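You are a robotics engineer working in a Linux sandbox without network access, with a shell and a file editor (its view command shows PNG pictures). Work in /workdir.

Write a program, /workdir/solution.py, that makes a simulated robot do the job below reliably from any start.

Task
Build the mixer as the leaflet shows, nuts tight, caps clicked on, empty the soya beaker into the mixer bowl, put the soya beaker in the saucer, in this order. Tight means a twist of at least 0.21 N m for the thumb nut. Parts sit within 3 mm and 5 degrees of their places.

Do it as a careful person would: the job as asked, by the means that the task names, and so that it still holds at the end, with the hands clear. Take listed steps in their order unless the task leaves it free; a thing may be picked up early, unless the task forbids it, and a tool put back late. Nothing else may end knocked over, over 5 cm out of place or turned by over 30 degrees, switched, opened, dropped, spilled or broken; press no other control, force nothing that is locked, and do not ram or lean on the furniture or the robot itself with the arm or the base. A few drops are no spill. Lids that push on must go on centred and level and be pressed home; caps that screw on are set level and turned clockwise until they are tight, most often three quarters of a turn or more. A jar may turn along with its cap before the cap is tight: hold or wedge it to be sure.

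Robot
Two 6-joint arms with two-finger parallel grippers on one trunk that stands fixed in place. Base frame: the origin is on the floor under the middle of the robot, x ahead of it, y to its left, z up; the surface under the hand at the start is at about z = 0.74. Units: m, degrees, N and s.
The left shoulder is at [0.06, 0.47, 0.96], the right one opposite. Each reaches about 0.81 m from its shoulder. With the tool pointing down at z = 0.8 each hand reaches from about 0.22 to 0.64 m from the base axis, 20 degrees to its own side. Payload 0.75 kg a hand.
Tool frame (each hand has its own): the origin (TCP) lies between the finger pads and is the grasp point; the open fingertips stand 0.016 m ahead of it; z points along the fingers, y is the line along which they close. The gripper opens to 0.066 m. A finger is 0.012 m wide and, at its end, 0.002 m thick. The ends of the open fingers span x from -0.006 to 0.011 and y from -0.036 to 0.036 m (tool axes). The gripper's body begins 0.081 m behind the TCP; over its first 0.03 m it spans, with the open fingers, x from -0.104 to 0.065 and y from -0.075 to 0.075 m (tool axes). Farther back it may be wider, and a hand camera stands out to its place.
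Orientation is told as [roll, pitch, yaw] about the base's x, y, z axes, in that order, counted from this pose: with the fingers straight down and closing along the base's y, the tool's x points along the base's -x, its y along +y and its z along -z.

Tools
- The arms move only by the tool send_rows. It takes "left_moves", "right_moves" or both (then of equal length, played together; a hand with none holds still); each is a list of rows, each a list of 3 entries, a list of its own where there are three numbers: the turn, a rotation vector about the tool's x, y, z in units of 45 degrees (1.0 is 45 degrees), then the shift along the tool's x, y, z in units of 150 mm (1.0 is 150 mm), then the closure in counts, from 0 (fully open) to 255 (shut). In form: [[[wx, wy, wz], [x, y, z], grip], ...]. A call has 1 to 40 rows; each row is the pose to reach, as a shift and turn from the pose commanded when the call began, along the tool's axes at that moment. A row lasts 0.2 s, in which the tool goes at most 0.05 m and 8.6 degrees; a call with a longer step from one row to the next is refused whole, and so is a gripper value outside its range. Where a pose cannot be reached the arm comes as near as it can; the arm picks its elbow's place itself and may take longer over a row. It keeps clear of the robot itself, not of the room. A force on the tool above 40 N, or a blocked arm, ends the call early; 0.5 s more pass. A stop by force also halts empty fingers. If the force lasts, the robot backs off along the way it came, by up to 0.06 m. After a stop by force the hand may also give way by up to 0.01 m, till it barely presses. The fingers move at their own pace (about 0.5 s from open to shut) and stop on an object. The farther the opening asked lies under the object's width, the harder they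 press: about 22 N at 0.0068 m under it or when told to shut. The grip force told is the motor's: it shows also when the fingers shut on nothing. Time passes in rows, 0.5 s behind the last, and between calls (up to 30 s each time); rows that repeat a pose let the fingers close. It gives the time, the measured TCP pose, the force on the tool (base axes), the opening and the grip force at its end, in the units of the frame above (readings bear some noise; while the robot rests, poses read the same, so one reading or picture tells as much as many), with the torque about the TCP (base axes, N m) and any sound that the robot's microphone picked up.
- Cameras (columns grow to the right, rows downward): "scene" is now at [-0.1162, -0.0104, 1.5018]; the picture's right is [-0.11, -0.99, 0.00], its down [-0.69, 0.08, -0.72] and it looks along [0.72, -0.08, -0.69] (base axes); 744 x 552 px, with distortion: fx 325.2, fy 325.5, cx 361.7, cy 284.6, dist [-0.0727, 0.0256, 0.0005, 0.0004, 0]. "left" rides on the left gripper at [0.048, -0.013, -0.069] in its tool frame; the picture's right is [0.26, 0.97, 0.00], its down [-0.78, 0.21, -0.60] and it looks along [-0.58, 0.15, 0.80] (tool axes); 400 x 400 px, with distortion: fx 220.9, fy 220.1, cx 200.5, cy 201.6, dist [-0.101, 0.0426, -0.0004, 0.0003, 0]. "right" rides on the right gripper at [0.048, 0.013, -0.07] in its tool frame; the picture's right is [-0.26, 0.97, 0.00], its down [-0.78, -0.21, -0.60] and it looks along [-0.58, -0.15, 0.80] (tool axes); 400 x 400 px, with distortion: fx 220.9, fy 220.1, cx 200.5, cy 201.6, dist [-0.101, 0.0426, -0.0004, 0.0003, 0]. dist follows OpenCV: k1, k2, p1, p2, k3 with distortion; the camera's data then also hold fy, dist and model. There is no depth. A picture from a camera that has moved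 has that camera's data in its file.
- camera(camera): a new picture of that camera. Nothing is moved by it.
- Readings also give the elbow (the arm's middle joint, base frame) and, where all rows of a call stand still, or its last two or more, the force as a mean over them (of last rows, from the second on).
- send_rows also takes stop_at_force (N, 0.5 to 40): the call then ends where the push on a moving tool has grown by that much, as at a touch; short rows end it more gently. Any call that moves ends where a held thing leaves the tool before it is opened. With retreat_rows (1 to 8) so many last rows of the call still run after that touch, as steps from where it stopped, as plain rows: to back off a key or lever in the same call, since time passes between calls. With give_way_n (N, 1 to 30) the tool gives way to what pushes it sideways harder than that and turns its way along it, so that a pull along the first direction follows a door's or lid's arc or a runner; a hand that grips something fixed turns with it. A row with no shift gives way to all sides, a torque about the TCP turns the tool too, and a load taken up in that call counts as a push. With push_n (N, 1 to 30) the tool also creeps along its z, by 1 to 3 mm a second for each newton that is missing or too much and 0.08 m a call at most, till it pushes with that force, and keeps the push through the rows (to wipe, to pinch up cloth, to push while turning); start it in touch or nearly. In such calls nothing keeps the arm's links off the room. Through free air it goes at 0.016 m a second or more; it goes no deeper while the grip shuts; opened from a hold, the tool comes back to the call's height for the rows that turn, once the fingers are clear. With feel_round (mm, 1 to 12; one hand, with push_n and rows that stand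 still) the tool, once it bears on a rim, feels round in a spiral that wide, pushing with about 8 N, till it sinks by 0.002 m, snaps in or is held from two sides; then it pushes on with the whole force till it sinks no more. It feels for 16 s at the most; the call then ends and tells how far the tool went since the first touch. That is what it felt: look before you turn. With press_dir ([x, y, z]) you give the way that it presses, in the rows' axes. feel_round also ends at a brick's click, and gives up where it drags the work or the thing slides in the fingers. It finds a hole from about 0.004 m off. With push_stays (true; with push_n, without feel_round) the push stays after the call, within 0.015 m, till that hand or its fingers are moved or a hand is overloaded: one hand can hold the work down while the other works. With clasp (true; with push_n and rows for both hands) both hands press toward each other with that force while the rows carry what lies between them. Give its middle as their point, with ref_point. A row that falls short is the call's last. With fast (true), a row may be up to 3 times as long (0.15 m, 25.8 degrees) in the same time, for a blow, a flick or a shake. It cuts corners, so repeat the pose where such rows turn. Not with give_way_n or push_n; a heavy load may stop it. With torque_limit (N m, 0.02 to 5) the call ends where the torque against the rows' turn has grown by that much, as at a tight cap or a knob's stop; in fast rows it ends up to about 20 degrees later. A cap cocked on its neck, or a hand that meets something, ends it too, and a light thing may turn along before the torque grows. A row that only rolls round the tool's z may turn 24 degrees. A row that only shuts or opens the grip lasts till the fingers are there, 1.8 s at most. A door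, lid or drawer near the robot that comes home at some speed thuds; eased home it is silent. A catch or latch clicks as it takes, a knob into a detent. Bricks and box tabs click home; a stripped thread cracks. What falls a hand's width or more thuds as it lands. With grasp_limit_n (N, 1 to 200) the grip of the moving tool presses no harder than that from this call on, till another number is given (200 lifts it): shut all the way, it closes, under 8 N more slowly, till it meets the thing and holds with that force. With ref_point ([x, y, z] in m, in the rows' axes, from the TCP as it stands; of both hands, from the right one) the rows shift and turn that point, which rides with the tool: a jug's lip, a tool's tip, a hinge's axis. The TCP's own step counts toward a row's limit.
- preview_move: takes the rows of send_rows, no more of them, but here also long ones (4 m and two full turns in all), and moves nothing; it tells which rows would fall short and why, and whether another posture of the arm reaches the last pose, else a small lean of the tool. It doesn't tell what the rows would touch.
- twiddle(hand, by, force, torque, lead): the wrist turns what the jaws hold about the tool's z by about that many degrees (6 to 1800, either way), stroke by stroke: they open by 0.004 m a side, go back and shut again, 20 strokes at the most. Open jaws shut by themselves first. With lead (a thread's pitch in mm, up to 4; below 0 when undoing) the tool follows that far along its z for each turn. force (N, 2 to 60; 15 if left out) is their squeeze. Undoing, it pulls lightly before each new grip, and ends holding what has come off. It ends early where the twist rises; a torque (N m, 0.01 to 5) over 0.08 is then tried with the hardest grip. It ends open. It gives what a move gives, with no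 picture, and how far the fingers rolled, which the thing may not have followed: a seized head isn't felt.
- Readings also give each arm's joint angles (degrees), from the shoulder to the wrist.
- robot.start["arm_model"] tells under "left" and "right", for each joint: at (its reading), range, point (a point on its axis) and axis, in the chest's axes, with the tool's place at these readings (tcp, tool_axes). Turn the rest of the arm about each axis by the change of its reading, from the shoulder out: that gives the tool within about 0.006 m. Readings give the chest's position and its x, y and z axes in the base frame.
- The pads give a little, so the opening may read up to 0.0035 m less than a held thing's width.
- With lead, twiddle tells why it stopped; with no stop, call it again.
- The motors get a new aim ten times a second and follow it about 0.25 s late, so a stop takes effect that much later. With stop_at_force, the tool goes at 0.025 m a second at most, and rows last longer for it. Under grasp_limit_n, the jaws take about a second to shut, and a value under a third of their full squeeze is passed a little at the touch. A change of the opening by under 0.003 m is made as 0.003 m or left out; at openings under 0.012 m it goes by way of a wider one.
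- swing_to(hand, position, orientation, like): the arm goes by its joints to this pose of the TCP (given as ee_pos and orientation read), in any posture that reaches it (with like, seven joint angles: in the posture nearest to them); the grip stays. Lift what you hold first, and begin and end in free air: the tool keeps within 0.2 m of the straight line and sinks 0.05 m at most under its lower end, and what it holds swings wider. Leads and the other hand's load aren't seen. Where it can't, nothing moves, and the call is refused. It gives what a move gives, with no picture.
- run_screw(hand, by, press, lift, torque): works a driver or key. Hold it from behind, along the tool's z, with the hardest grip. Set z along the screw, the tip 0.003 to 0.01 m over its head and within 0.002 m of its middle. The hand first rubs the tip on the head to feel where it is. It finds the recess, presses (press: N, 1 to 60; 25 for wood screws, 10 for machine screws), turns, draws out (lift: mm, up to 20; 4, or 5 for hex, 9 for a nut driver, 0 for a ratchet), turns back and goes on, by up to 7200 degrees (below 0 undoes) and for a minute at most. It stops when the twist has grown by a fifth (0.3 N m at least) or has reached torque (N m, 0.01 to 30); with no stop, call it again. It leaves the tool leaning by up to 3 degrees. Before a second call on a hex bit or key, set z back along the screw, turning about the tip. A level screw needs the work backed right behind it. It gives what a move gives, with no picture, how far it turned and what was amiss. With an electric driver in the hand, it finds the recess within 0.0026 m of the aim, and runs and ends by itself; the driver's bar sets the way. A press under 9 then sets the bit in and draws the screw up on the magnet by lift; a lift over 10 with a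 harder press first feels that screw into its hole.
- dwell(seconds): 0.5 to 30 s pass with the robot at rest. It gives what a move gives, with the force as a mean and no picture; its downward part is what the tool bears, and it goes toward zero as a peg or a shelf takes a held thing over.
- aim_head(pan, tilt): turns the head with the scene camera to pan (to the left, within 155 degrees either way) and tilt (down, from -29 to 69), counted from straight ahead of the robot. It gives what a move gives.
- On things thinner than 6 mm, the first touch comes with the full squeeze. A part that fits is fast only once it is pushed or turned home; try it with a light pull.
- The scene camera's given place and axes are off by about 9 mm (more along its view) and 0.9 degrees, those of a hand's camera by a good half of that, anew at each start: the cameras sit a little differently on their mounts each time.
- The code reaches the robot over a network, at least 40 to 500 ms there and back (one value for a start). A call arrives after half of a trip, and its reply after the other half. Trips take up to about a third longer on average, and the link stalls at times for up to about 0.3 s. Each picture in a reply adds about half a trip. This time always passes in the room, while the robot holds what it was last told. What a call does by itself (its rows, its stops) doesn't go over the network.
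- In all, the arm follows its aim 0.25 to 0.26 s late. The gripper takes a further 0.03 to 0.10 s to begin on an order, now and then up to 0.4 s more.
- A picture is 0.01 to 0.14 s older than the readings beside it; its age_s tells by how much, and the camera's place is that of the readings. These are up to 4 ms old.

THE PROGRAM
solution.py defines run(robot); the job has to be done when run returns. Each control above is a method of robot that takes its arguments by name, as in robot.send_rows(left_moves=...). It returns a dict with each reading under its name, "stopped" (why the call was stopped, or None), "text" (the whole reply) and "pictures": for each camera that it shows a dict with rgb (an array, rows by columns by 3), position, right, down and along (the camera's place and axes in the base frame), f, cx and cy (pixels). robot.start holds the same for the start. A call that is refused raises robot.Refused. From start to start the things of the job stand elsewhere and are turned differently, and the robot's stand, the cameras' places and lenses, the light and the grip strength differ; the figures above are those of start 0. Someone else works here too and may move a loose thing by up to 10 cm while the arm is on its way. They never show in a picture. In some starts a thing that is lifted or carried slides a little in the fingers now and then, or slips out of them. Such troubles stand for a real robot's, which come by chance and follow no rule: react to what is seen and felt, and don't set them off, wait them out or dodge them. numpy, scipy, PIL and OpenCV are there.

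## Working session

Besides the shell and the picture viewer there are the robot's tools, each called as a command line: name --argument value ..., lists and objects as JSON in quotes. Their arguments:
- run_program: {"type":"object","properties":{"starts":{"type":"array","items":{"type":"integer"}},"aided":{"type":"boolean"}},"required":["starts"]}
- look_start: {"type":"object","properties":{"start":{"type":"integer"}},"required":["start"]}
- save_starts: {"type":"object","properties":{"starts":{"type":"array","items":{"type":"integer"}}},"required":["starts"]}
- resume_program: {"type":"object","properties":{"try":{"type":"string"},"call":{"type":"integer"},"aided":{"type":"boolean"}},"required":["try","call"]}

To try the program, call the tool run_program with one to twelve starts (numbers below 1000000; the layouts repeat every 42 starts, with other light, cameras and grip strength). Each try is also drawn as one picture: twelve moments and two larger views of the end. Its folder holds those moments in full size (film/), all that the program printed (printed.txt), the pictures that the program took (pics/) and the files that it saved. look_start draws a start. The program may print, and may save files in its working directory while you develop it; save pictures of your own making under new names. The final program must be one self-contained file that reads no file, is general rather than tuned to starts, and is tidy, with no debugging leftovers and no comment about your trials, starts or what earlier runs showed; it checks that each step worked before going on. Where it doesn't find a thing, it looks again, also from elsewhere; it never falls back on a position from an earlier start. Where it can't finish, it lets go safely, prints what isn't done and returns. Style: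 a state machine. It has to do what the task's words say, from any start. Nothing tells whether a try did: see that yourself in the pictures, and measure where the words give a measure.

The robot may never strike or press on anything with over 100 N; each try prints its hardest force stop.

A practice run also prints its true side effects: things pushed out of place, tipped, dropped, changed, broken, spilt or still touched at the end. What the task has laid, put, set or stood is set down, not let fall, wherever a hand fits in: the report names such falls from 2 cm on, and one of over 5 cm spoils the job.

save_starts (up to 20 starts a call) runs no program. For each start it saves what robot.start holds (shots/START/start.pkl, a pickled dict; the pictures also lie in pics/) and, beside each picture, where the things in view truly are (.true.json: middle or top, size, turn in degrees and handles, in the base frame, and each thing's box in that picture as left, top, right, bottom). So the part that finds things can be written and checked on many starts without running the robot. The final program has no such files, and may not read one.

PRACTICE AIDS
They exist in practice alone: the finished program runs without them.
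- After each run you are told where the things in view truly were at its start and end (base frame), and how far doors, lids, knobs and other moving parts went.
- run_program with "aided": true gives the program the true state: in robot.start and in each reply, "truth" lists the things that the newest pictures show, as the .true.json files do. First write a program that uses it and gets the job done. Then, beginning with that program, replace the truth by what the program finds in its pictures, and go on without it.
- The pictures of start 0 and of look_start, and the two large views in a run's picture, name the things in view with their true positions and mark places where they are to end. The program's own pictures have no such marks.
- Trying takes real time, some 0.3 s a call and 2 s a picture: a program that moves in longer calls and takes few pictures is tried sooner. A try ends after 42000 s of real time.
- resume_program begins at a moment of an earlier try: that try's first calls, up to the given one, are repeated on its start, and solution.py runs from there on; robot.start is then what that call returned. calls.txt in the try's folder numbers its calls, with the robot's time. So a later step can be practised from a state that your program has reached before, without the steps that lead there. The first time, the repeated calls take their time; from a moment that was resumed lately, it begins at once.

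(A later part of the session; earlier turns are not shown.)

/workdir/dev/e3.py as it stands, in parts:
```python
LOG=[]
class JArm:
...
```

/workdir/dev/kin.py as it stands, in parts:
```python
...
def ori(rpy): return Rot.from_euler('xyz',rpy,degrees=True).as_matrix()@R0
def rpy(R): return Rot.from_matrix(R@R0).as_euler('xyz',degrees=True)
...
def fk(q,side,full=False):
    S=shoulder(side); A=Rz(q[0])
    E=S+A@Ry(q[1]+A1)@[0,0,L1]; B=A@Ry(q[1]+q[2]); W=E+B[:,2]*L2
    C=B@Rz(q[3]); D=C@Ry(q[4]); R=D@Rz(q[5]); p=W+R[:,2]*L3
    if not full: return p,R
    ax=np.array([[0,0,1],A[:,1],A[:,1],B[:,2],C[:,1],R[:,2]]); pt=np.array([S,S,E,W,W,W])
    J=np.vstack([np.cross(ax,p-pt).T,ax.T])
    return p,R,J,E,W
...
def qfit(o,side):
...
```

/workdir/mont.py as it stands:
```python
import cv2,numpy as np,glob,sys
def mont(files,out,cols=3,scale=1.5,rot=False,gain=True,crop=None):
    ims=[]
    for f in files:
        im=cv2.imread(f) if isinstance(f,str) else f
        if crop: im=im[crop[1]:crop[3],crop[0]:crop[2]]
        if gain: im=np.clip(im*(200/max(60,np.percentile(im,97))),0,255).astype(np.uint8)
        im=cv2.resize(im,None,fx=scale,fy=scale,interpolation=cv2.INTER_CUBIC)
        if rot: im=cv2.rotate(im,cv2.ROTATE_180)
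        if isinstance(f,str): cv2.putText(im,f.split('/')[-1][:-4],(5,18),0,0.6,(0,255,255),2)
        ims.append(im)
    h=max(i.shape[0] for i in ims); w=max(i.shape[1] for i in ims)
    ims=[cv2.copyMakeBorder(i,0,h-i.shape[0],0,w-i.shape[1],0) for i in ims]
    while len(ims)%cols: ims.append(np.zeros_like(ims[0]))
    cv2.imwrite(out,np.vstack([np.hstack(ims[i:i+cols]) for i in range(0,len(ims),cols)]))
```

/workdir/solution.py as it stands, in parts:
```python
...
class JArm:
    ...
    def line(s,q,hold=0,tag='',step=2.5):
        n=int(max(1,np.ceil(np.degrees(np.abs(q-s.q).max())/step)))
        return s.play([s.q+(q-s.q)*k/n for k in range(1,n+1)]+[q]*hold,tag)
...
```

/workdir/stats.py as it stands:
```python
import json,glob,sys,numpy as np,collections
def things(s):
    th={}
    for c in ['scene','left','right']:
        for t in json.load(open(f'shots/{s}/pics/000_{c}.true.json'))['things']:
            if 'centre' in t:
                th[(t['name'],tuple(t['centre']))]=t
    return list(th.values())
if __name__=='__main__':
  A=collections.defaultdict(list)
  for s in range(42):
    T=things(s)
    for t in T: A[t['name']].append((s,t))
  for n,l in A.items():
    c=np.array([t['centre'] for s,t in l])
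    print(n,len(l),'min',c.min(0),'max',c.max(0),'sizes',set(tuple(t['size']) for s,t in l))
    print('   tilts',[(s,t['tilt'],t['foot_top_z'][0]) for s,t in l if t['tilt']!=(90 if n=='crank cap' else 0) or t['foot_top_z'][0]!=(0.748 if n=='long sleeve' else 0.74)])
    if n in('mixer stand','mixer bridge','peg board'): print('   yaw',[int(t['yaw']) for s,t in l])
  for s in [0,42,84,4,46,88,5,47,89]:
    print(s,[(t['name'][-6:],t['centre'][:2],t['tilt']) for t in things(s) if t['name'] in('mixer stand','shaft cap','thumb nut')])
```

```bash
cd /workdir; ls -l --time-style=full-iso runs/007_start*/log.pkl runs/007_start*/film.png runs/007_start*/solution.py; cat > plot.py <<'E'
import cv2,numpy as np
COL=[(200,0,0),(0,0,220),(0,150,0),(0,150,220),(180,0,180),(150,150,0),(0,0,0),(120,120,120)]
def panel(series,title='',W=480,H=320,line=True):
    im=np.full((H,W,3),255,np.uint8)
    X=np.concatenate([np.asarray(s[0],float) for s in series]); Y=np.concatenate([np.asarray(s[1],float) for s in series])
    x0,x1,y0,y1=X.min(),X.max()+1e-9,Y.min(),Y.max()+1e-9
    f=lambda x,y:(int(55+(x-x0)/(x1-x0)*(W-70)),int(H-25-(y-y0)/(y1-y0)*(H-50)))
    for t in np.linspace(0,1,5):
        y=y0+t*(y1-y0); cv2.line(im,f(x0,y),f(x1,y),(225,)*3); cv2.putText(im,'%.3g'%y,(2,f(x0,y)[1]+4),0,0.38,(0,0,0))
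        x=x0+t*(x1-x0); cv2.line(im,f(x,y0),f(x,y1),(225,)*3); cv2.putText(im,'%.3g'%x,(f(x,y0)[0]-12,H-8),0,0.38,(0,0,0))
    for i,s in enumerate(series):
        P=[f(x,y) for x,y in zip(s[0],s[1])]
        for j,p in enumerate(P):
            cv2.circle(im,p,2,COL[i%8],-1)
            if line and j: cv2.line(im,P[j-1],p,COL[i%8],1)
    cv2.putText(im,title,(60,15),0,0.5,(0,0,0)); return im
def grid(ps,out,cols=3):
    ps=list(ps)
    while len(ps)%cols: ps.append(np.full_like(ps[0],255))
    cv2.imwrite(out,np.vstack([np.hstack(ps[i:i+cols]) for i in range(0,len(ps),cols)]))
E
cat > t2.py <<'E'
exec(open('dev/kin.py').read())
from plot import *
S=[[] for j in range(6)]; Rn=[[] for j in range(6)]
np.set_printoptions(precision=2,suppress=True,linewidth=200)
for st in (0,1):
  L=pickle.load(open(f'runs/007_start{st}/log.pkl','rb'))[1:]
  for part in (L[:len(L)//2],L[len(L)//2:]):
    q0=part[0][2]
    sw=[(np.degrees(e[2][-1]-q0),np.degrees(qfit(e[3],'right')-q0)) for e in part if e[0]=='sweep']
    for j in range(6): S[j].append(([a[j] for a,b in sw],[b[j]-a[j] for a,b in sw]))
    print('q0',np.degrees(q0))
    for e in part[:4]+part[35:42]:
        q=qfit(e[3],'right'); J=fk(q,'right',True)[2]; o=e[3]
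        print(e[0],o['t'],np.degrees(q-np.atleast_2d(e[2])[-1]),J.T@np.r_[o.get('right_mean force',o['right_ft_force']),o['right_ft_torque']])
    d=[];prev=None
    for e in part:
        q=qfit(e[3],'right')
        if e[0]=='rand': d.append((np.degrees(e[2][-1]-prev),np.degrees(q-e[2][-1])))
        prev=q
    for j in range(6): Rn[j].append(([a[j] for a,b in d],[b[j] for a,b in d]))
grid([panel(S[j],f'sweep J{j+1}: err vs cmd') for j in range(6)]+[panel(Rn[j],f'rand J{j+1}: err vs cmd-prev',line=False) for j in range(6)],'v/a.png')
E
python3 t2.py
```

```text
-rw-r--r-- 1 agent agent 937286 1970-01-01 00:00:00.000000000 +0000 runs/007_start0/film.png
-rw-r--r-- 1 agent agent 374511 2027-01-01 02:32:34.799480384 +0000 runs/007_start0/log.pkl
-rw-r--r-- 1 agent agent   4032 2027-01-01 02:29:59.470414485 +0000 runs/007_start0/solution.py
-rw-r--r-- 1 agent agent 997871 1970-01-01 00:00:00.000000000 +0000 runs/007_start1/film.png
-rw-r--r-- 1 agent agent 374640 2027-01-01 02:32:27.209779016 +0000 runs/007_start1/log.pkl
-rw-r--r-- 1 agent agent   4032 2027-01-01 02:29:59.218226324 +0000 runs/007_start1/solution.py
q0 [39.37 31.27 65.57  0.   83.16  9.37]
swing 3.1 [0.08 0.17 1.06 0.04 0.24 0.1 ] [0.04 1.41 3.94 0.02 2.83 0.  ]
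dwell 13.9 [0.01 0.44 0.6  0.11 0.03 0.06] [0.04 0.51 2.42 0.06 1.89 0.02]
dwell 24.7 [-0.01  0.67  0.37  0.07  0.04  0.05] [ 0.05 -0.09  1.04  0.05  0.97  0.02]
dwell 35.4 [-0.02  0.72  0.44  0.09 -0.03  0.05] [ 0.04 -0.16  0.6   0.03  0.6  -0.  ]
sweep 68.1 [-0.25  0.64  0.24 -0.01 -0.1  -0.31] [ 0.05  0.19  1.55 -0.04  1.1   0.  ]
dwell 69.4 [-0.26  0.64  0.25  0.05 -0.08 -0.32] [-0.06  0.15  1.44 -0.08  1.   -0.02]
dwell 71.2 [-0.24  0.66  0.24  0.05 -0.08 -0.36] [-0.2   0.19  1.36 -0.14  0.98  0.  ]
dwell 74.0 [-0.22  0.68  0.22  0.06 -0.08 -0.35] [-0.1   0.14  1.17 -0.11  0.87 -0.04]
dwell 78.8 [-0.24  0.78  0.14  0.11  0.   -0.36] [-0.08  0.06  0.93 -0.06  0.71 -0.04]
dwell 87.7 [-0.18  0.92  0.07  0.1   0.07 -0.33] [-0.08 -0.11  0.61 -0.07  0.55 -0.03]
dwell 104.5 [-0.15  0.99  0.12  0.13  0.02 -0.32] [ 0.02 -0.06  0.45 -0.03  0.44 -0.06]
q0 [ 13.57  -4.63 123.32   0.    61.31 -16.43]
swing 179.3 [-0.03  1.71 -0.22  0.33  0.21 -0.18] [ 0.31 -0.23 -2.96  0.25 -1.57  0.04]
dwell 190.1 [-0.1   1.31  0.24  0.29  0.08 -0.15] [ 0.17  0.06 -2.13  0.08 -1.29 -0.03]
dwell 200.8 [-0.15  1.17  0.3   0.29  0.07 -0.18] [ 0.03  0.26 -1.12  0.05 -0.81  0.03]
dwell 211.6 [-0.22  1.05  0.34  0.29 -0.01 -0.26] [ 0.03  0.28 -0.67  0.06 -0.57  0.04]
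sweep 243.8 [-0.12 -0.19 -0.07 -0.27  0.   -0.13] [-0.33 -1.27 -1.53 -0.27 -0.43 -0.03]
dwell 245.1 [-0.13 -0.19  0.02 -0.2   0.01 -0.15] [-0.13 -0.98 -1.23 -0.18 -0.34 -0.04]
dwell 246.9 [-0.14 -0.09  0.01 -0.22  0.08 -0.15] [-0.12 -0.92 -1.02 -0.18 -0.28 -0.04]
dwell 249.7 [-0.07 -0.06  0.11 -0.22  0.05 -0.17] [-0.15 -0.76 -0.69 -0.15 -0.12 -0.02]
dwell 254.5 [-0.04 -0.06  0.22 -0.19  0.1  -0.16] [-0.11 -0.58 -0.33 -0.12  0.04 -0.02]
dwell 263.3 [-0.01 -0.02  0.33 -0.17  0.08 -0.15] [-0.01 -0.35  0.03 -0.05  0.18 -0.03]
dwell 280.1 [-0.    0.13  0.37 -0.18  0.14 -0.14] [-0.04 -0.23  0.17 -0.04  0.22 -0.02]
q0 [39.37 31.27 65.57  0.   83.16  9.37]
swing 3.1 [ 0.14  0.16  1.03 -0.15  0.31  0.29] [-0.04  1.45  4.22 -0.07  3.07  0.  ]
dwell 13.7 [-0.02  0.44  0.55  0.    0.17  0.15] [0.12 0.59 2.59 0.   1.99 0.  ]
dwell 24.2 [-0.01  0.53  0.43 -0.01  0.11  0.16] [0.05 0.16 1.43 0.   1.2  0.04]
dwell 34.8 [-0.01  0.74  0.26 -0.01  0.14  0.16] [-0.06 -0.1   0.77 -0.01  0.72  0.06]
sweep 59.8 [-0.18  0.51  0.16 -0.32 -0.23 -0.46] [-0.2  -1.61 -2.06 -0.2  -1.02 -0.05]
dwell 60.8 [-0.17  0.5   0.24 -0.31 -0.26 -0.45] [-0.19 -1.66 -1.89 -0.18 -0.83 -0.01]
dwell 62.4 [-0.15  0.53  0.32 -0.29 -0.32 -0.44] [-0.2  -1.39 -1.49 -0.16 -0.63 -0.03]
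dwell 65.0 [-0.17  0.6   0.29 -0.27 -0.17 -0.45] [-0.16 -1.23 -1.21 -0.13 -0.46 -0.02]
dwell 69.5 [-0.14  0.64  0.43 -0.26 -0.19 -0.44] [-0.1  -0.84 -0.67 -0.08 -0.18 -0.05]
dwell 78.1 [-0.05  0.72  0.49 -0.26 -0.14 -0.44] [-0.07 -0.51 -0.16 -0.08  0.1  -0.01]
dwell 94.6 [-0.02  0.78  0.64 -0.23 -0.23 -0.43] [-0.06 -0.22  0.15 -0.05  0.23 -0.01]
q0 [ 13.57  -4.63 123.32   0.    61.31 -16.43]
swing 157.6 [ 0.09  1.62 -0.24  0.05  0.22 -0.15] [ 0.07 -0.17 -2.99  0.   -1.62 -0.01]
dwell 168.2 [-0.01  1.34  0.18  0.08  0.06 -0.16] [ 0.15  0.02 -2.14  0.11 -1.28  0.01]
dwell 178.8 [-0.04  1.13  0.27  0.1  -0.01 -0.18] [ 0.09  0.31 -1.01  0.07 -0.8   0.01]
dwell 189.3 [-0.06  1.08  0.28  0.06 -0.05 -0.18] [ 0.09  0.31 -0.67  0.03 -0.61 -0.02]
sweep 215.1 [-0.08 -0.1  -0.01 -0.27 -0.09 -0.16] [-0.09 -1.21 -1.59 -0.14 -0.43 -0.03]
dwell 216.2 [-0.05 -0.08  0.06 -0.27 -0.11 -0.15] [-0.2  -1.04 -1.29 -0.22 -0.27 -0.05]
dwell 217.7 [-0.03 -0.05  0.08 -0.23 -0.06 -0.15] [-0.08 -0.98 -1.1  -0.15 -0.21 -0.05]
dwell 220.3 [ 0.01 -0.03  0.17 -0.25 -0.07 -0.12] [-0.14 -0.82 -0.79 -0.19 -0.11 -0.05]
dwell 224.8 [-0.01 -0.02  0.27 -0.19 -0.05 -0.14] [-0.11 -0.66 -0.43 -0.13  0.02 -0.03]
dwell 233.4 [ 0.06  0.14  0.3  -0.19 -0.04 -0.16] [-0.06 -0.36  0.05 -0.12  0.24 -0.05]
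dwell 250.0 [ 0.14  0.19  0.4  -0.18 -0.03 -0.12] [-0.07 -0.2   0.18 -0.06  0.24  0.  ]
```

View /workdir/v/a.png

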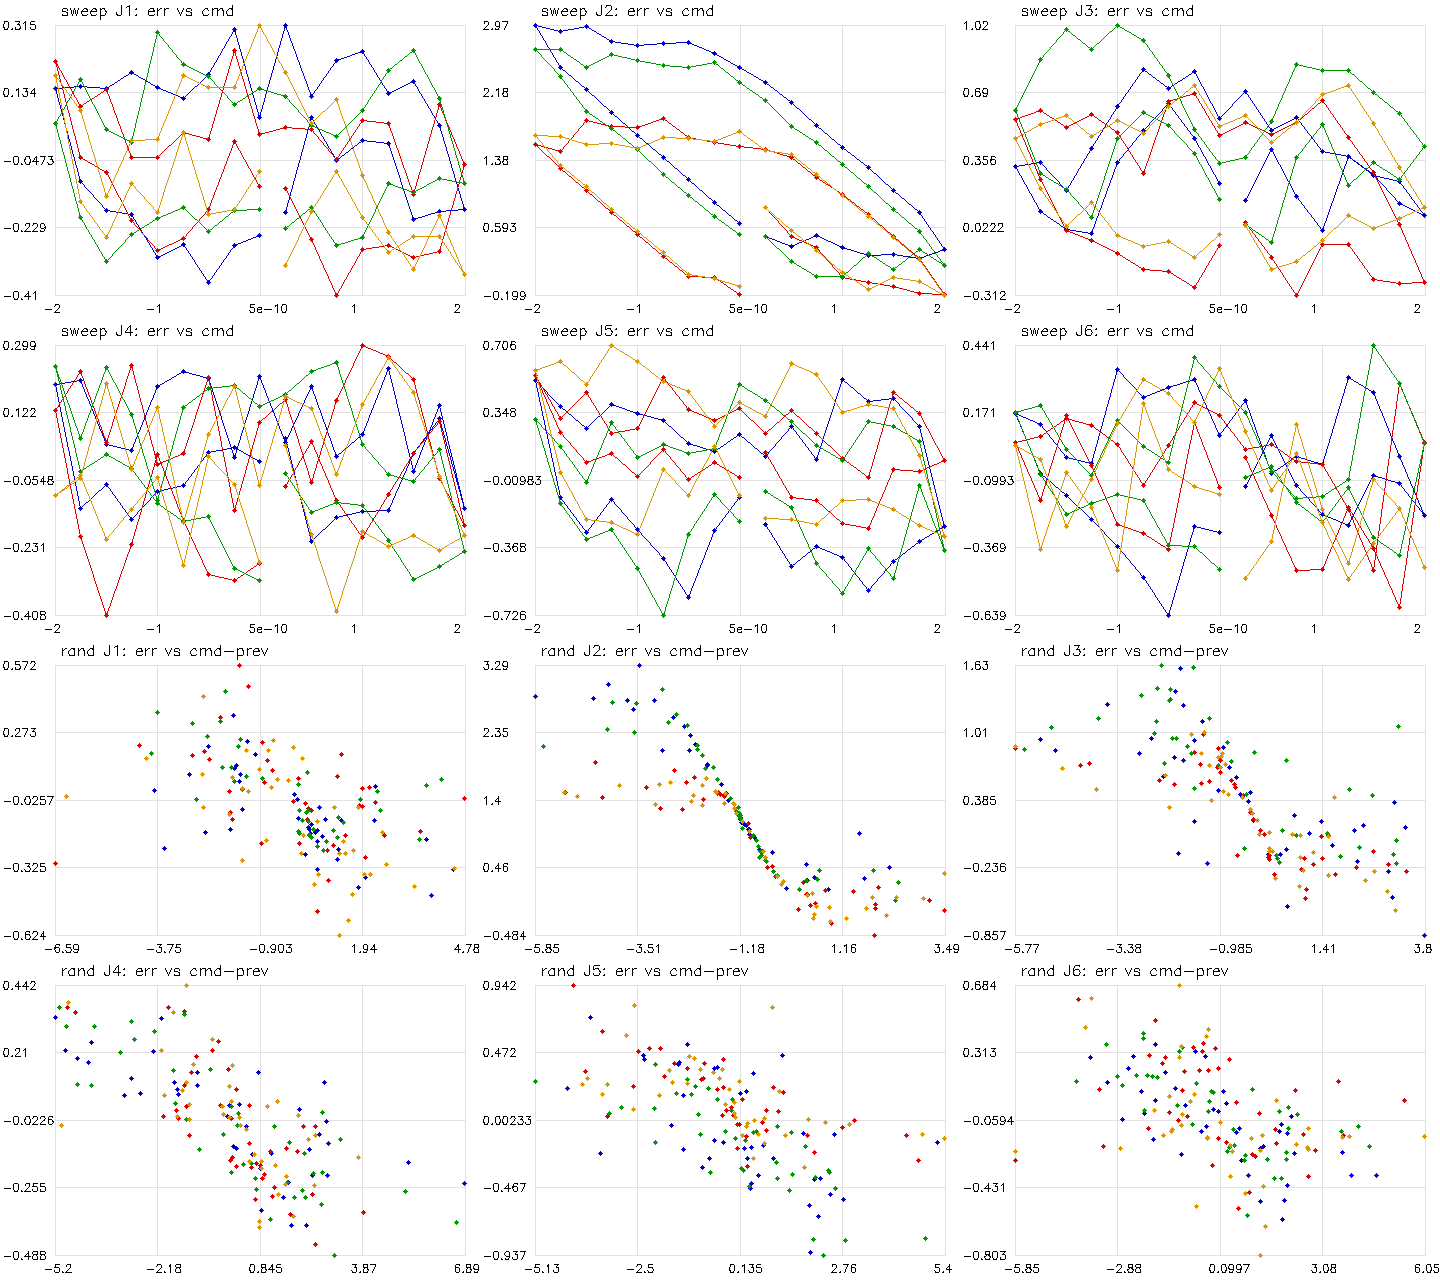

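```bash
cd /workdir; python3 - <<'E'
s=open('dev/e3.py').read()
s=s[:s.index('def run')]
open('dev/jarm.py','w').write(s)
E
cat > dev/e4.py <<'E'
def run(robot):
    rng=np.random.default_rng(0)
    Lf=JArm(robot,'left',[0.35,0.4,1.05],[0,0,0])
    A=JArm(robot,'right',[0.42,-0.2,0.95],[0,0,30]); q0=A.q.copy()
    e=np.radians(np.eye(6))
    for k in range(12): A.line(q0,tag='still')
    for k in range(12): A.line(q0,tag='still5',hold=5)
    for k in range(1,31): A.line(q0+e[0]*0.04*k,tag='tiny')
    for k in range(1,21): A.line(q0+e[0]*(1.2+0.25*k),tag='j1')
    for k in range(20): A.line(q0+e[0]*(2.0*(k%2)),tag='flip')
    for k in range(20): A.line(q0+e[0]*(2.0*(k%2)),tag='fliphold',hold=4)
    for k in range(20): A.line(q0+e[0]*(2.0*(k%2)),tag='flipslow',step=0.2)
    pickle.dump(LOG,open('log.pkl','wb'))
E
cat dev/kin.py dev/jarm.py dev/e4.py > solution.py
cat > t3.py <<'E'
exec(open('dev/kin.py').read())
from plot import *
import sys
L=pickle.load(open(sys.argv[1]+'/log.pkl','rb'))[2:]
tags=list(dict.fromkeys(e[0] for e in L))
S=[[] for j in range(6)]
for t in tags:
    I=[i for i,e in enumerate(L) if e[0]==t]
    D=np.array([np.degrees(qfit(L[i][3],'right')-L[i][2][-1]) for i in I])
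    for j in range(6): S[j].append((I,D[:,j]))
print(tags)
grid([panel(S[j],f'J{j+1} err',W=750,H=300) for j in range(6)],'v/a.png',2)
E
```

```text
(no output)
```

run_program --starts '[1]'

```text
start 1: the program ran to its end; ended at 176 s after 136 calls; force stops 0; side effects: none; picture: runs/008_start1/film.png
truly, at the start (base frame, m): mixer stand middle [0.44, -0.045, 0.808], turned -90.0 degrees; mixer bowl middle [0.573, 0.257, 0.776], turned 89.0 degrees; mixer paddle middle [0.53, -0.303, 0.807], turned 82.0 degrees; mixer bridge middle [0.264, -0.048, 0.745], turned -90.0 degrees; long sleeve middle [0.319, -0.241, 0.795], turned -94.0 degrees; long sleeve middle [0.314, -0.301, 0.795], turned -94.0 degrees; shaft bush middle [0.443, -0.451, 0.75], turned 144.0 degrees; mixer crank middle [0.286, -0.558, 0.757], turned 137.0 degrees; thumb nut middle [0.316, -0.392, 0.755], turned -27.0 degrees; thumb nut middle [0.531, -0.506, 0.747], turned 65.0 degrees; shaft cap middle [0.329, -0.099, 0.748], turned 1.0 degrees; crank cap middle [0.416, -0.391, 0.751], turned 17.0 degrees; soya beaker middle [0.316, 0.16, 0.783], turned 166.0 degrees; saucer top [0.297, 0.333, 0.744], turned 33.0 degrees; saucer middle [0.297, 0.333, 0.746], turned 33.0 degrees; peg board middle [0.285, -0.314, 0.753], turned -94.0 degrees
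truly, at the end (base frame, m): mixer stand middle [0.44, -0.045, 0.808], turned -90.0 degrees; mixer bowl middle [0.573, 0.257, 0.776], turned 89.0 degrees; mixer paddle middle [0.53, -0.303, 0.807], turned 82.0 degrees; mixer bridge middle [0.264, -0.048, 0.745], turned -90.0 degrees; long sleeve middle [0.319, -0.241, 0.795], turned -94.0 degrees; long sleeve middle [0.314, -0.301, 0.795], turned -94.0 degrees; shaft bush middle [0.443, -0.451, 0.75], turned 144.0 degrees; mixer crank middle [0.286, -0.558, 0.757], turned 137.0 degrees; thumb nut middle [0.316, -0.392, 0.755], turned -27.0 degrees; thumb nut middle [0.531, -0.506, 0.747], turned 65.0 degrees; shaft cap middle [0.329, -0.099, 0.748], turned 1.0 degrees; crank cap middle [0.416, -0.391, 0.751], turned 17.0 degrees; soya beaker middle [0.316, 0.16, 0.783], turned 166.0 degrees; saucer top [0.297, 0.333, 0.744], turned 33.0 degrees; peg board middle [0.285, -0.314, 0.753], turned -94.0 degrees; saucer middle [0.297, 0.333, 0.746], turned 33.0 degrees
```

```bash
cd /workdir; python3 t3.py $(ls -d runs/*_start1 | tail -1)
```

```text
['still', 'still5', 'tiny', 'j1', 'flip', 'fliphold', 'flipslow']
```

View /workdir/v/a.png

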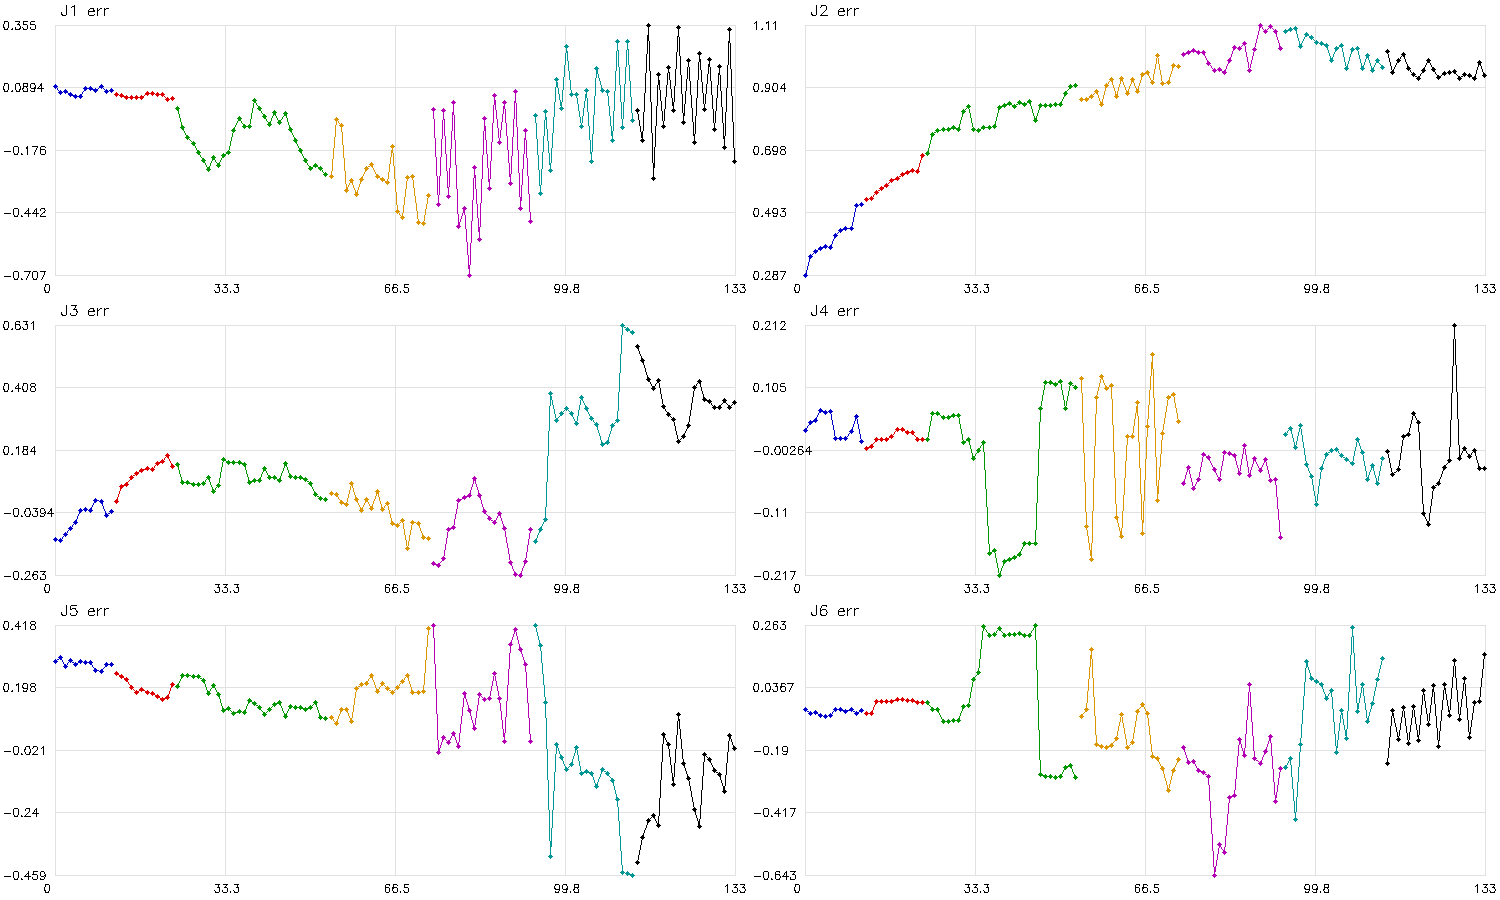

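```bash
cd /workdir
cat > dev/carm.py <<'E'
LOG=[]
class Arm:
    def __init__(s,robot,side,p,o):
        s.r=robot; s.side=side; s.grip=0; s.swing(p,o)
    def swing(s,p,o):
        s.last=s.r.swing_to(hand=s.side,position=list(p),orientation=list(o)); s.p=np.array(p,float); s.R=ori(o)
    def rows(s,p,R,n):
        d=s.R.T@(np.array(p)-s.p); rv=Rot.from_matrix(s.R.T@R).as_rotvec(degrees=True)
        return [[list(rv*k/n/45),list(d*k/n/0.15),s.grip] for k in range(1,n+1)]
    def n(s,p,R,v=0.04,w=8):
        return int(max(1,np.ceil(np.linalg.norm(p-s.p)/v),np.ceil(np.degrees(Rot.from_matrix(s.R.T@R).magnitude())/w)))
    def go(s,p,R=None,grip=None,v=0.04,w=8,hold=0,quiet=True,**kw):
        if grip is not None: s.grip=grip
        if R is None: R=s.R
        rows=s.rows(p,R,s.n(p,R,v,w)); rows+=[rows[-1]]*hold
        o=s.r.send_rows(**{s.side+'_moves':rows},**kw)
        s.p=np.array(p,float); s.R=R.copy(); s.last=o
        LOG.append(('go',s.side,s.p.copy(),s.R.copy(),o))
        short=[o[k] for k in o if 'reach' in k]
        if short or o['stopped'] or not quiet:
            print(s.side,'cmd',np.round(p,4),np.round(rpy(R),1),'got',o[s.side+'_ee_pos'],o[s.side+'_orientation'],'F',o[s.side+'_ft_force'],'gap',o[s.side+'_finger_gap'],o[s.side+'_grasp_force'],o['stopped'],short)
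        if short or o['stopped']: s.p=np.array(o[s.side+'_ee_pos']); s.R=ori(o[s.side+'_orientation'])
        return o
    def reach(s,p,R):
        s.go(p,R)
        for k in range(2): s.go(s.p+np.array(p)-s.last[s.side+'_ee_pos'])
    def shot(s):
        o=s.r.camera(camera=s.side); LOG.append(('cam',s.side,s.last,o)); return o
def save(): pickle.dump(LOG,open('log.pkl','wb'))
E
cat > dev/e5.py <<'E'
def run(robot):
    L=Arm(robot,'left',[0.42,0.12,1.0],[0,0,0]); R=Arm(robot,'right',[0.42,-0.2,1.0],[0,0,0])
    R.reach([0.44,-0.17,0.90],ori([0,0,0])); R.shot(); R.reach([0.44,-0.17,0.84],ori([0,0,0])); R.shot()
    L.reach([0.44,0.08,0.90],ori([0,0,0])); L.shot(); L.reach([0.44,0.08,0.84],ori([0,0,0])); L.shot()
    R.go(R.p,grip=255,hold=2,quiet=False); L.go(L.p,grip=255,hold=2,quiet=False); R.shot(); L.shot()
    def both(d,n):
        o=robot.send_rows(left_moves=L.rows(L.p+d,L.R,n),right_moves=R.rows(R.p+d,R.R,n)); L.p=L.p+d; R.p=R.p+d; L.last=R.last=o
        print([o[k] for k in o if 'pos' in k or 'force' in k or 'gap' in k],[t for t in o['truth'] if t['name']=='mixer stand'])
    for k in range(5): both(np.array([0,0,0.01]),2)
    robot.camera(camera='scene'); R.shot()
    both(np.array([0.05,0.06,0]),8)
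    both(np.array([0.0,0.0,-0.05]),8)
    R.go(R.p,grip=0,hold=2); L.go(L.p,grip=0,hold=2)
    R.go(R.p+[0,0,0.1]); L.go(L.p+[0,0,0.1])
    robot.camera(camera='scene')
    save()
E
cat dev/kin.py dev/carm.py dev/e5.py > solution.py
```

```text
(no output)
```

run_program --starts '[1]' --aided true

```text
start 1: the program ran to its end; ended at 31 s after 36 calls; force stops 1, the hardest at 44 N; side effects: none; picture: runs/009_start1/film.png
truly, at the start (base frame, m): mixer stand middle [0.44, -0.045, 0.808], turned -90.0 degrees; mixer bowl middle [0.573, 0.257, 0.776], turned 89.0 degrees; mixer paddle middle [0.53, -0.303, 0.807], turned 82.0 degrees; mixer bridge middle [0.264, -0.048, 0.745], turned -90.0 degrees; long sleeve middle [0.319, -0.241, 0.795], turned -94.0 degrees; long sleeve middle [0.314, -0.301, 0.795], turned -94.0 degrees; shaft bush middle [0.443, -0.451, 0.75], turned 144.0 degrees; mixer crank middle [0.286, -0.558, 0.757], turned 137.0 degrees; thumb nut middle [0.316, -0.392, 0.755], turned -27.0 degrees; thumb nut middle [0.531, -0.506, 0.747], turned 65.0 degrees; shaft cap middle [0.329, -0.099, 0.748], turned 1.0 degrees; crank cap middle [0.416, -0.391, 0.751], turned 17.0 degrees; soya beaker middle [0.316, 0.16, 0.783], turned 166.0 degrees; saucer top [0.297, 0.333, 0.744], turned 33.0 degrees; saucer middle [0.297, 0.333, 0.746], turned 33.0 degrees; peg board middle [0.285, -0.314, 0.753], turned -94.0 degrees
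truly, at the end (base frame, m): mixer stand middle [0.445, -0.041, 0.808], turned -87.0 degrees; mixer bowl middle [0.573, 0.257, 0.776], turned 89.0 degrees; mixer paddle middle [0.53, -0.303, 0.807], turned 82.0 degrees; mixer bridge middle [0.264, -0.048, 0.745], turned -90.0 degrees; long sleeve middle [0.319, -0.241, 0.795], turned -94.0 degrees; long sleeve middle [0.314, -0.301, 0.795], turned -94.0 degrees; shaft bush middle [0.443, -0.451, 0.75], turned 144.0 degrees; mixer crank middle [0.286, -0.558, 0.757], turned 137.0 degrees; thumb nut middle [0.316, -0.392, 0.755], turned -27.0 degrees; thumb nut middle [0.531, -0.506, 0.747], turned 65.0 degrees; shaft cap middle [0.329, -0.099, 0.748], turned 1.0 degrees; crank cap middle [0.416, -0.391, 0.751], turned 17.0 degrees; soya beaker middle [0.316, 0.16, 0.783], turned 166.0 degrees; saucer top [0.297, 0.333, 0.744], turned 33.0 degrees; peg board middle [0.285, -0.314, 0.753], turned -94.0 degrees; saucer middle [0.297, 0.333, 0.746], turned 33.0 degrees
714, 0.8395] [-0.8, 0.6, 0.0] F [-7.4, -6.8, 2.3] gap 0.0078 26.4 None []
left cmd [0.4441 0.0756 0.8481] [0. 0. 0.] got [0.4365, 0.0687, 0.8413] [-0.5, 0.7, -0.7] F [-7.0, 0.8, 0.5] gap 0.0081 27.4 None []
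[[0.4351, 0.0699, 0.8418], [-9.6, 3.5, -6.8], 0.0081, 27.0, [0.4389, -0.1697, 0.84], [-3.0, -3.2, -8.8], 0.0078, 26.8, [0.0007, -0.0, 0.96]] [{'name': 'mixer stand', 'centre': [0.438, -0.043, 0.808], 'size': [0.29, 0.15, 0.137], 'yaw': -90.0, 'tilt': 0, 'foot_top_z': [0.74, 0.877]}]
[[0.4325, 0.0712, 0.8463], [-14.2, 9.3, -14.3], 0.0086, 27.0, [0.4359, -0.1682, 0.8437], [-6.3, -3.6, -13.7], 0.0081, 27.2, [0.0007, 0.0001, 0.96]] [{'name': 'mixer stand', 'centre': [0.436, -0.042, 0.808], 'size': [0.29, 0.15, 0.137], 'yaw': -90.0, 'tilt': 0, 'foot_top_z': [0.74, 0.877]}]
[[0.4319, 0.0718, 0.8517], [-12.7, 7.0, -15.2], 0.0086, 27.3, [0.435, -0.1681, 0.8466], [-3.2, 0.4, -15.4], 0.0078, 26.9, [0.0007, 0.0001, 0.96]] [{'name': 'mixer stand', 'centre': [0.435, -0.042, 0.808], 'size': [0.29, 0.15, 0.137], 'yaw': -90.0, 'tilt': 0, 'foot_top_z': [0.74, 0.877]}]
[[0.432, 0.072, 0.8586], [-11.6, 6.3, -15.6], 0.0086, 26.7, [0.4318, -0.1681, 0.8495], [-2.9, 1.0, -17.3], 0.006, 26.5, [0.0007, -0.0, 0.96]] [{'name': 'mixer stand', 'centre': [0.435, -0.042, 0.808], 'size': [0.29, 0.15, 0.137], 'yaw': -90.0, 'tilt': 0, 'foot_top_z': [0.74, 0.877]}]
[[0.4318, 0.0719, 0.8631], [-8.9, 1.7, -16.5], 0.0086, 27.3, [0.4314, -0.168, 0.8548], [-1.7, 4.0, -18.6], 0.0062, 26.9, [0.0007, -0.0, 0.96]] [{'name': 'mixer stand', 'centre': [0.435, -0.042, 0.808], 'size': [0.29, 0.15, 0.137], 'yaw': -90.0, 'tilt': 0, 'foot_top_z': [0.74, 0.877]}]
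[[0.4359, 0.0745, 0.8659], [-1.5, 3.3, -2.1], 0.0083, 27.1, [0.449, -0.1547, 0.88], [17.9, 13.9, 5.7], 0.0, 20.6, [0.0004, 0.0003, 0.96]] [{'name': 'mixer stand', 'centre': [0.446, -0.038, 0.808], 'size': [0.29, 0.15, 0.137], 'yaw': -86.0, 'tilt': 0, 'foot_top_z': [0.74, 0.877]}]
[[0.4402, 0.0739, 0.8431], [4.8, -0.9, 17.2], 0.0083, 26.9, [0.4444, -0.1429, 0.8565], [3.1, 11.6, 17.4], 0.0, 20.9, [-0.0001, 0.0005, 0.96]] [{'name': 'mixer stand', 'centre': [0.446, -0.038, 0.808], 'size': [0.29, 0.15, 0.137], 'yaw': -86.0, 'tilt': 0, 'foot_top_z': [0.74, 0.877]}]
right cmd [ 0.4929 -0.1056  0.8467] [0. 0. 0.] got [0.438, -0.1192, 0.8627] [4.0, -1.9, 5.4] F [-0.6, 1.4, -0.9] gap 0.0499 0.1 stopped in row 1 (right hand): the force on the tool passed its limit at 44 N (the readings are from after the stop); the commanded pose is now the measured one []
```

```bash
cd /workdir; python3 -c "
from mont import *
f=sorted(glob.glob('runs/009_start1/pics/*.png'))[3:]
print(f)
mont([x for x in f if 'scene' not in x],'v/a.png',rot=True,cols=4,scale=1.1)
"; cat runs/009_start1/calls.txt | tail -22 | tr '\n' ';'
```

```text
['runs/009_start1/pics/007_right.png', 'runs/009_start1/pics/011_right.png', 'runs/009_start1/pics/016_left.png', 'runs/009_start1/pics/020_left.png', 'runs/009_start1/pics/024_right.png', 'runs/009_start1/pics/025_left.png', 'runs/009_start1/pics/032_scene.png', 'runs/009_start1/pics/033_right.png', 'runs/009_start1/pics/041_scene.png']
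15 11.6 s send_rows;16 12.4 s send_rows;17 13.1 s send_rows;18 13.2 s camera;19 14.8 s send_rows;20 16.6 s send_rows;21 16.6 s camera;22 16.7 s camera;23 17.7 s send_rows;24 18.7 s send_rows;25 19.7 s send_rows;26 20.6 s send_rows;27 21.6 s send_rows;28 21.7 s camera;29 21.8 s camera;30 23.1 s send_rows;31 25.3 s send_rows;32 26.4 s send_rows;33 28.2 s send_rows;34 29.3 s send_rows;35 30.5 s send_rows;36 30.6 s camera;
```

View /workdir/v/a.png

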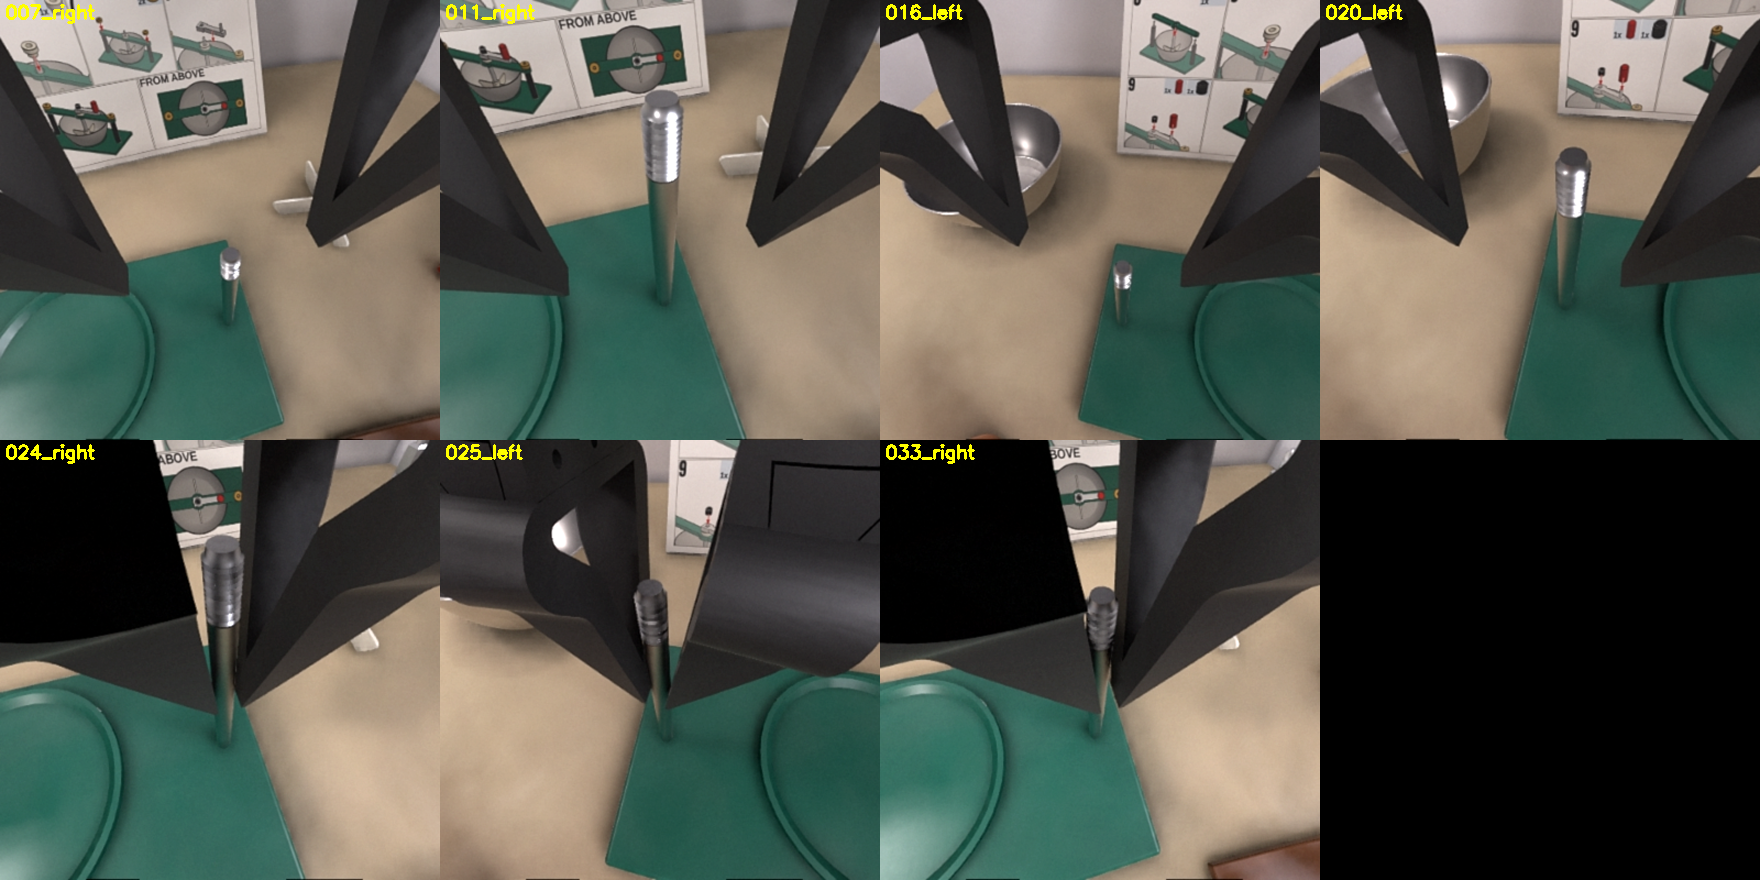

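```bash
cd /workdir; cat > dev/e6.py <<'E'
def run(robot):
    L=Arm(robot,'left',[0.42,0.12,1.0],[0,0,-80]); R=Arm(robot,'right',[0.42,-0.2,1.0],[0,0,80])
    def st(o): return [(t['centre'],t['yaw'],t['tilt']) for t in o['truth'] if t['name']=='mixer stand']
    L.reach([0.44,0.08,0.90],ori([0,0,-80])); L.reach([0.44,0.08,0.82],L.R); L.shot()
    L.go(L.p,grip=255,hold=2,quiet=False)
    for k in range(14):
        o=L.go(L.p+[0.01,0.003,0],v=0.005,quiet=False); print('    ',st(o))
    for k in range(3):
        o=L.go(L.p+[-0.01,0,0],v=0.005,quiet=False); print('    ',st(o))
    L.shot()
    L.go(L.p,grip=0,hold=2); L.go(L.p+[-0.02,0.02,0.15]); L.go([0.35,0.35,1.0])
    robot.camera(camera='scene')
    R.shot()
    save()
E
cat dev/kin.py dev/carm.py dev/e6.py > solution.py
cat > reach.py <<'E'
from stats import *
for s in range(42):
    T={t['name']:t for t in things(s)}
    c=np.array(T['mixer stand']['centre'][:2]); y=np.radians(T['mixer stand']['yaw']); u=np.array([np.cos(y),np.sin(y)])
    P=sorted([c+0.125*u,c-0.125*u],key=lambda p:p[1])
    dR=lambda p:np.linalg.norm(np.array(p[:2])-[0.06,-0.47]); dL=lambda p:np.linalg.norm(np.array(p[:2])-[0.06,0.47])
    far=[(t['name'],round(dR(t['centre']),2),round(dL(t['centre']),2)) for t in things(s) if t['name'] not in('mixer stand','peg board') and (dL(t['centre']) if t['name'] in('mixer bowl','soya beaker','saucer') else dR(t['centre']))>0.56]
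    print(s,c,int(T['mixer stand']['yaw']),'ctr R%.2f L%.2f | post R%.2f L%.2f | post R%.2f L%.2f'%(dR(c),dL(c),dR(P[0]),dL(P[0]),dR(P[1]),dL(P[1])),' '.join('%s %.2f/%.2f'%(f[0].replace('mixer ',''),f[1],f[2]) for f in far))
E
python3 reach.py
```

```text
0 [ 0.556 -0.017] -105 ctr R0.67 L0.70 | post R0.57 L0.76 | post R0.78 L0.64 bowl 0.93/0.56 thumb nut 0.66/0.93 thumb nut 0.61/1.03
1 [ 0.44  -0.045] -90 ctr R0.57 L0.64 | post R0.48 L0.74 | post R0.67 L0.54 
2 [ 0.568 -0.073] -103 ctr R0.64 L0.74 | post R0.55 L0.82 | post R0.75 L0.68 bowl 0.87/0.57
3 [ 0.512 -0.02 ] 72 ctr R0.64 L0.67 | post R0.53 L0.74 | post R0.75 L0.62 
4 [ 0.462 -0.037] -177 ctr R0.59 L0.65 | post R0.51 L0.58 | post R0.69 L0.73 
5 [ 0.551 -0.082] 61 ctr R0.63 L0.74 | post R0.51 L0.79 | post R0.74 L0.71 paddle 0.58/1.03
6 [ 0.54  -0.123] -90 ctr R0.59 L0.76 | post R0.53 L0.86 | post R0.67 L0.67 paddle 0.62/1.03 soya beaker 0.72/0.56
7 [ 0.466 -0.061] -105 ctr R0.58 L0.67 | post R0.47 L0.75 | post R0.69 L0.60 
8 [ 0.454 -0.064] 79 ctr R0.57 L0.66 | post R0.47 L0.75 | post R0.67 L0.59 
9 [ 0.582 -0.049] -45 ctr R0.67 L0.74 | post R0.70 L0.86 | post R0.67 L0.61 paddle 0.69/1.12 thumb nut 0.57/0.97
10 [ 0.544 -0.026] 82 ctr R0.66 L0.69 | post R0.57 L0.78 | post R0.76 L0.62 bowl 0.96/0.63 paddle 0.57/0.99 crank 0.56/0.85 crank cap 0.56/1.10
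11 [ 0.562 -0.001] -69 ctr R0.69 L0.69 | post R0.65 L0.80 | post R0.74 L0.58 paddle 0.57/0.95
12 [ 0.49  -0.103] 91 ctr R0.57 L0.72 | post R0.50 L0.82 | post R0.65 L0.62 crank 0.59/1.15 thumb nut 0.58/0.50
13 [ 0.528 -0.06 ] 117 ctr R0.62 L0.71 | post R0.60 L0.83 | post R0.66 L0.59 shaft bush 0.62/0.99
14 [ 0.536 -0.026] 110 ctr R0.65 L0.69 | post R0.61 L0.80 | post R0.71 L0.58 
15 [ 0.522 -0.069] 74 ctr R0.61 L0.71 | post R0.51 L0.79 | post R0.72 L0.65 crank 0.62/0.97
16 [ 0.501 -0.026] -85 ctr R0.63 L0.66 | post R0.55 L0.77 | post R0.71 L0.57 paddle 0.62/0.97 crank 0.73/0.81
17 [ 0.477 -0.072] -77 ctr R0.58 L0.68 | post R0.52 L0.80 | post R0.65 L0.57 
18 [ 0.542 -0.066] -51 ctr R0.63 L0.72 | post R0.64 L0.85 | post R0.64 L0.60 
19 [ 0.474 -0.086] 172 ctr R0.56 L0.69 | post R0.65 L0.79 | post R0.50 L0.61 paddle 0.56/0.94
20 [0.579 0.011] -168 ctr R0.71 L0.69 | post R0.60 L0.63 | post R0.82 L0.77 paddle 0.62/0.98 shaft bush 0.57/1.06 crank 0.58/1.14 shaft cap 0.64/0.81
21 [ 0.571 -0.005] 93 ctr R0.69 L0.70 | post R0.62 L0.79 | post R0.78 L0.61 
22 [ 0.535 -0.078] -107 ctr R0.62 L0.73 | post R0.52 L0.80 | post R0.72 L0.67 
23 [ 0.522 -0.071] -78 ctr R0.61 L0.71 | post R0.56 L0.82 | post R0.68 L0.60 paddle 0.57/0.99
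24 [ 0.524 -0.061] -84 ctr R0.62 L0.71 | post R0.56 L0.81 | post R0.70 L0.61 bowl 0.95/0.58 thumb nut 0.63/0.98 thumb nut 0.57/1.11
25 [ 0.505 -0.025] -70 ctr R0.63 L0.67 | post R0.59 L0.78 | post R0.69 L0.55 thumb nut 0.58/0.45 crank cap 0.62/1.08
26 [ 0.565 -0.059] -95 ctr R0.65 L0.73 | post R0.57 L0.82 | post R0.74 L0.66 bowl 0.92/0.57 paddle 0.64/1.10
27 [0.535 0.03 ] 93 ctr R0.69 L0.65 | post R0.61 L0.74 | post R0.78 L0.56 shaft bush 0.58/0.97 thumb nut 0.56/0.59
28 [ 0.549 -0.065] -90 ctr R0.63 L0.72 | post R0.56 L0.82 | post R0.72 L0.64 shaft bush 0.59/1.17 crank cap 0.57/1.09 soya beaker 0.57/0.56
29 [ 0.476 -0.018] 19 ctr R0.61 L0.64 | post R0.51 L0.61 | post R0.73 L0.70 
30 [ 0.55  -0.015] 88 ctr R0.67 L0.69 | post R0.59 L0.78 | post R0.76 L0.61 
31 [ 0.557 -0.02 ] 94 ctr R0.67 L0.70 | post R0.60 L0.80 | post R0.75 L0.61 
32 [ 0.628 -0.065] -24 ctr R0.70 L0.78 | post R0.77 L0.90 | post R0.64 L0.66 bowl 0.93/0.65 paddle 0.61/0.99 bridge 0.58/0.60 crank 0.67/1.14 thumb nut 0.57/0.87
33 [0.501 0.001] 91 ctr R0.65 L0.64 | post R0.56 L0.74 | post R0.74 L0.56 soya beaker 0.53/0.58
34 [ 0.575 -0.028] -150 ctr R0.68 L0.72 | post R0.56 L0.69 | post R0.80 L0.76 bowl 0.97/0.59 paddle 0.64/0.99 bridge 0.57/0.53 crank cap 0.70/1.13
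35 [ 0.524 -0.063] 96 ctr R0.62 L0.71 | post R0.55 L0.81 | post R0.70 L0.61 
36 [ 0.459 -0.085] 179 ctr R0.55 L0.68 | post R0.65 L0.76 | post R0.47 L0.62 
37 [ 0.526 -0.081] -81 ctr R0.61 L0.72 | post R0.55 L0.83 | post R0.68 L0.62 paddle 0.59/1.01 crank 0.61/1.15
38 [ 0.542 -0.011] -106 ctr R0.67 L0.68 | post R0.56 L0.75 | post R0.78 L0.63 paddle 0.56/0.93
39 [ 0.55  -0.052] -88 ctr R0.64 L0.72 | post R0.57 L0.81 | post R0.73 L0.63 crank 0.67/1.12
40 [ 0.551 -0.054] -96 ctr R0.64 L0.72 | post R0.56 L0.81 | post R0.74 L0.64 bowl 0.92/0.58 bridge 0.57/0.57
41 [ 0.44  -0.045] -90 ctr R0.57 L0.64 | post R0.48 L0.74 | post R0.67 L0.54 paddle 0.57/0.96 soya beaker 0.73/0.67
```

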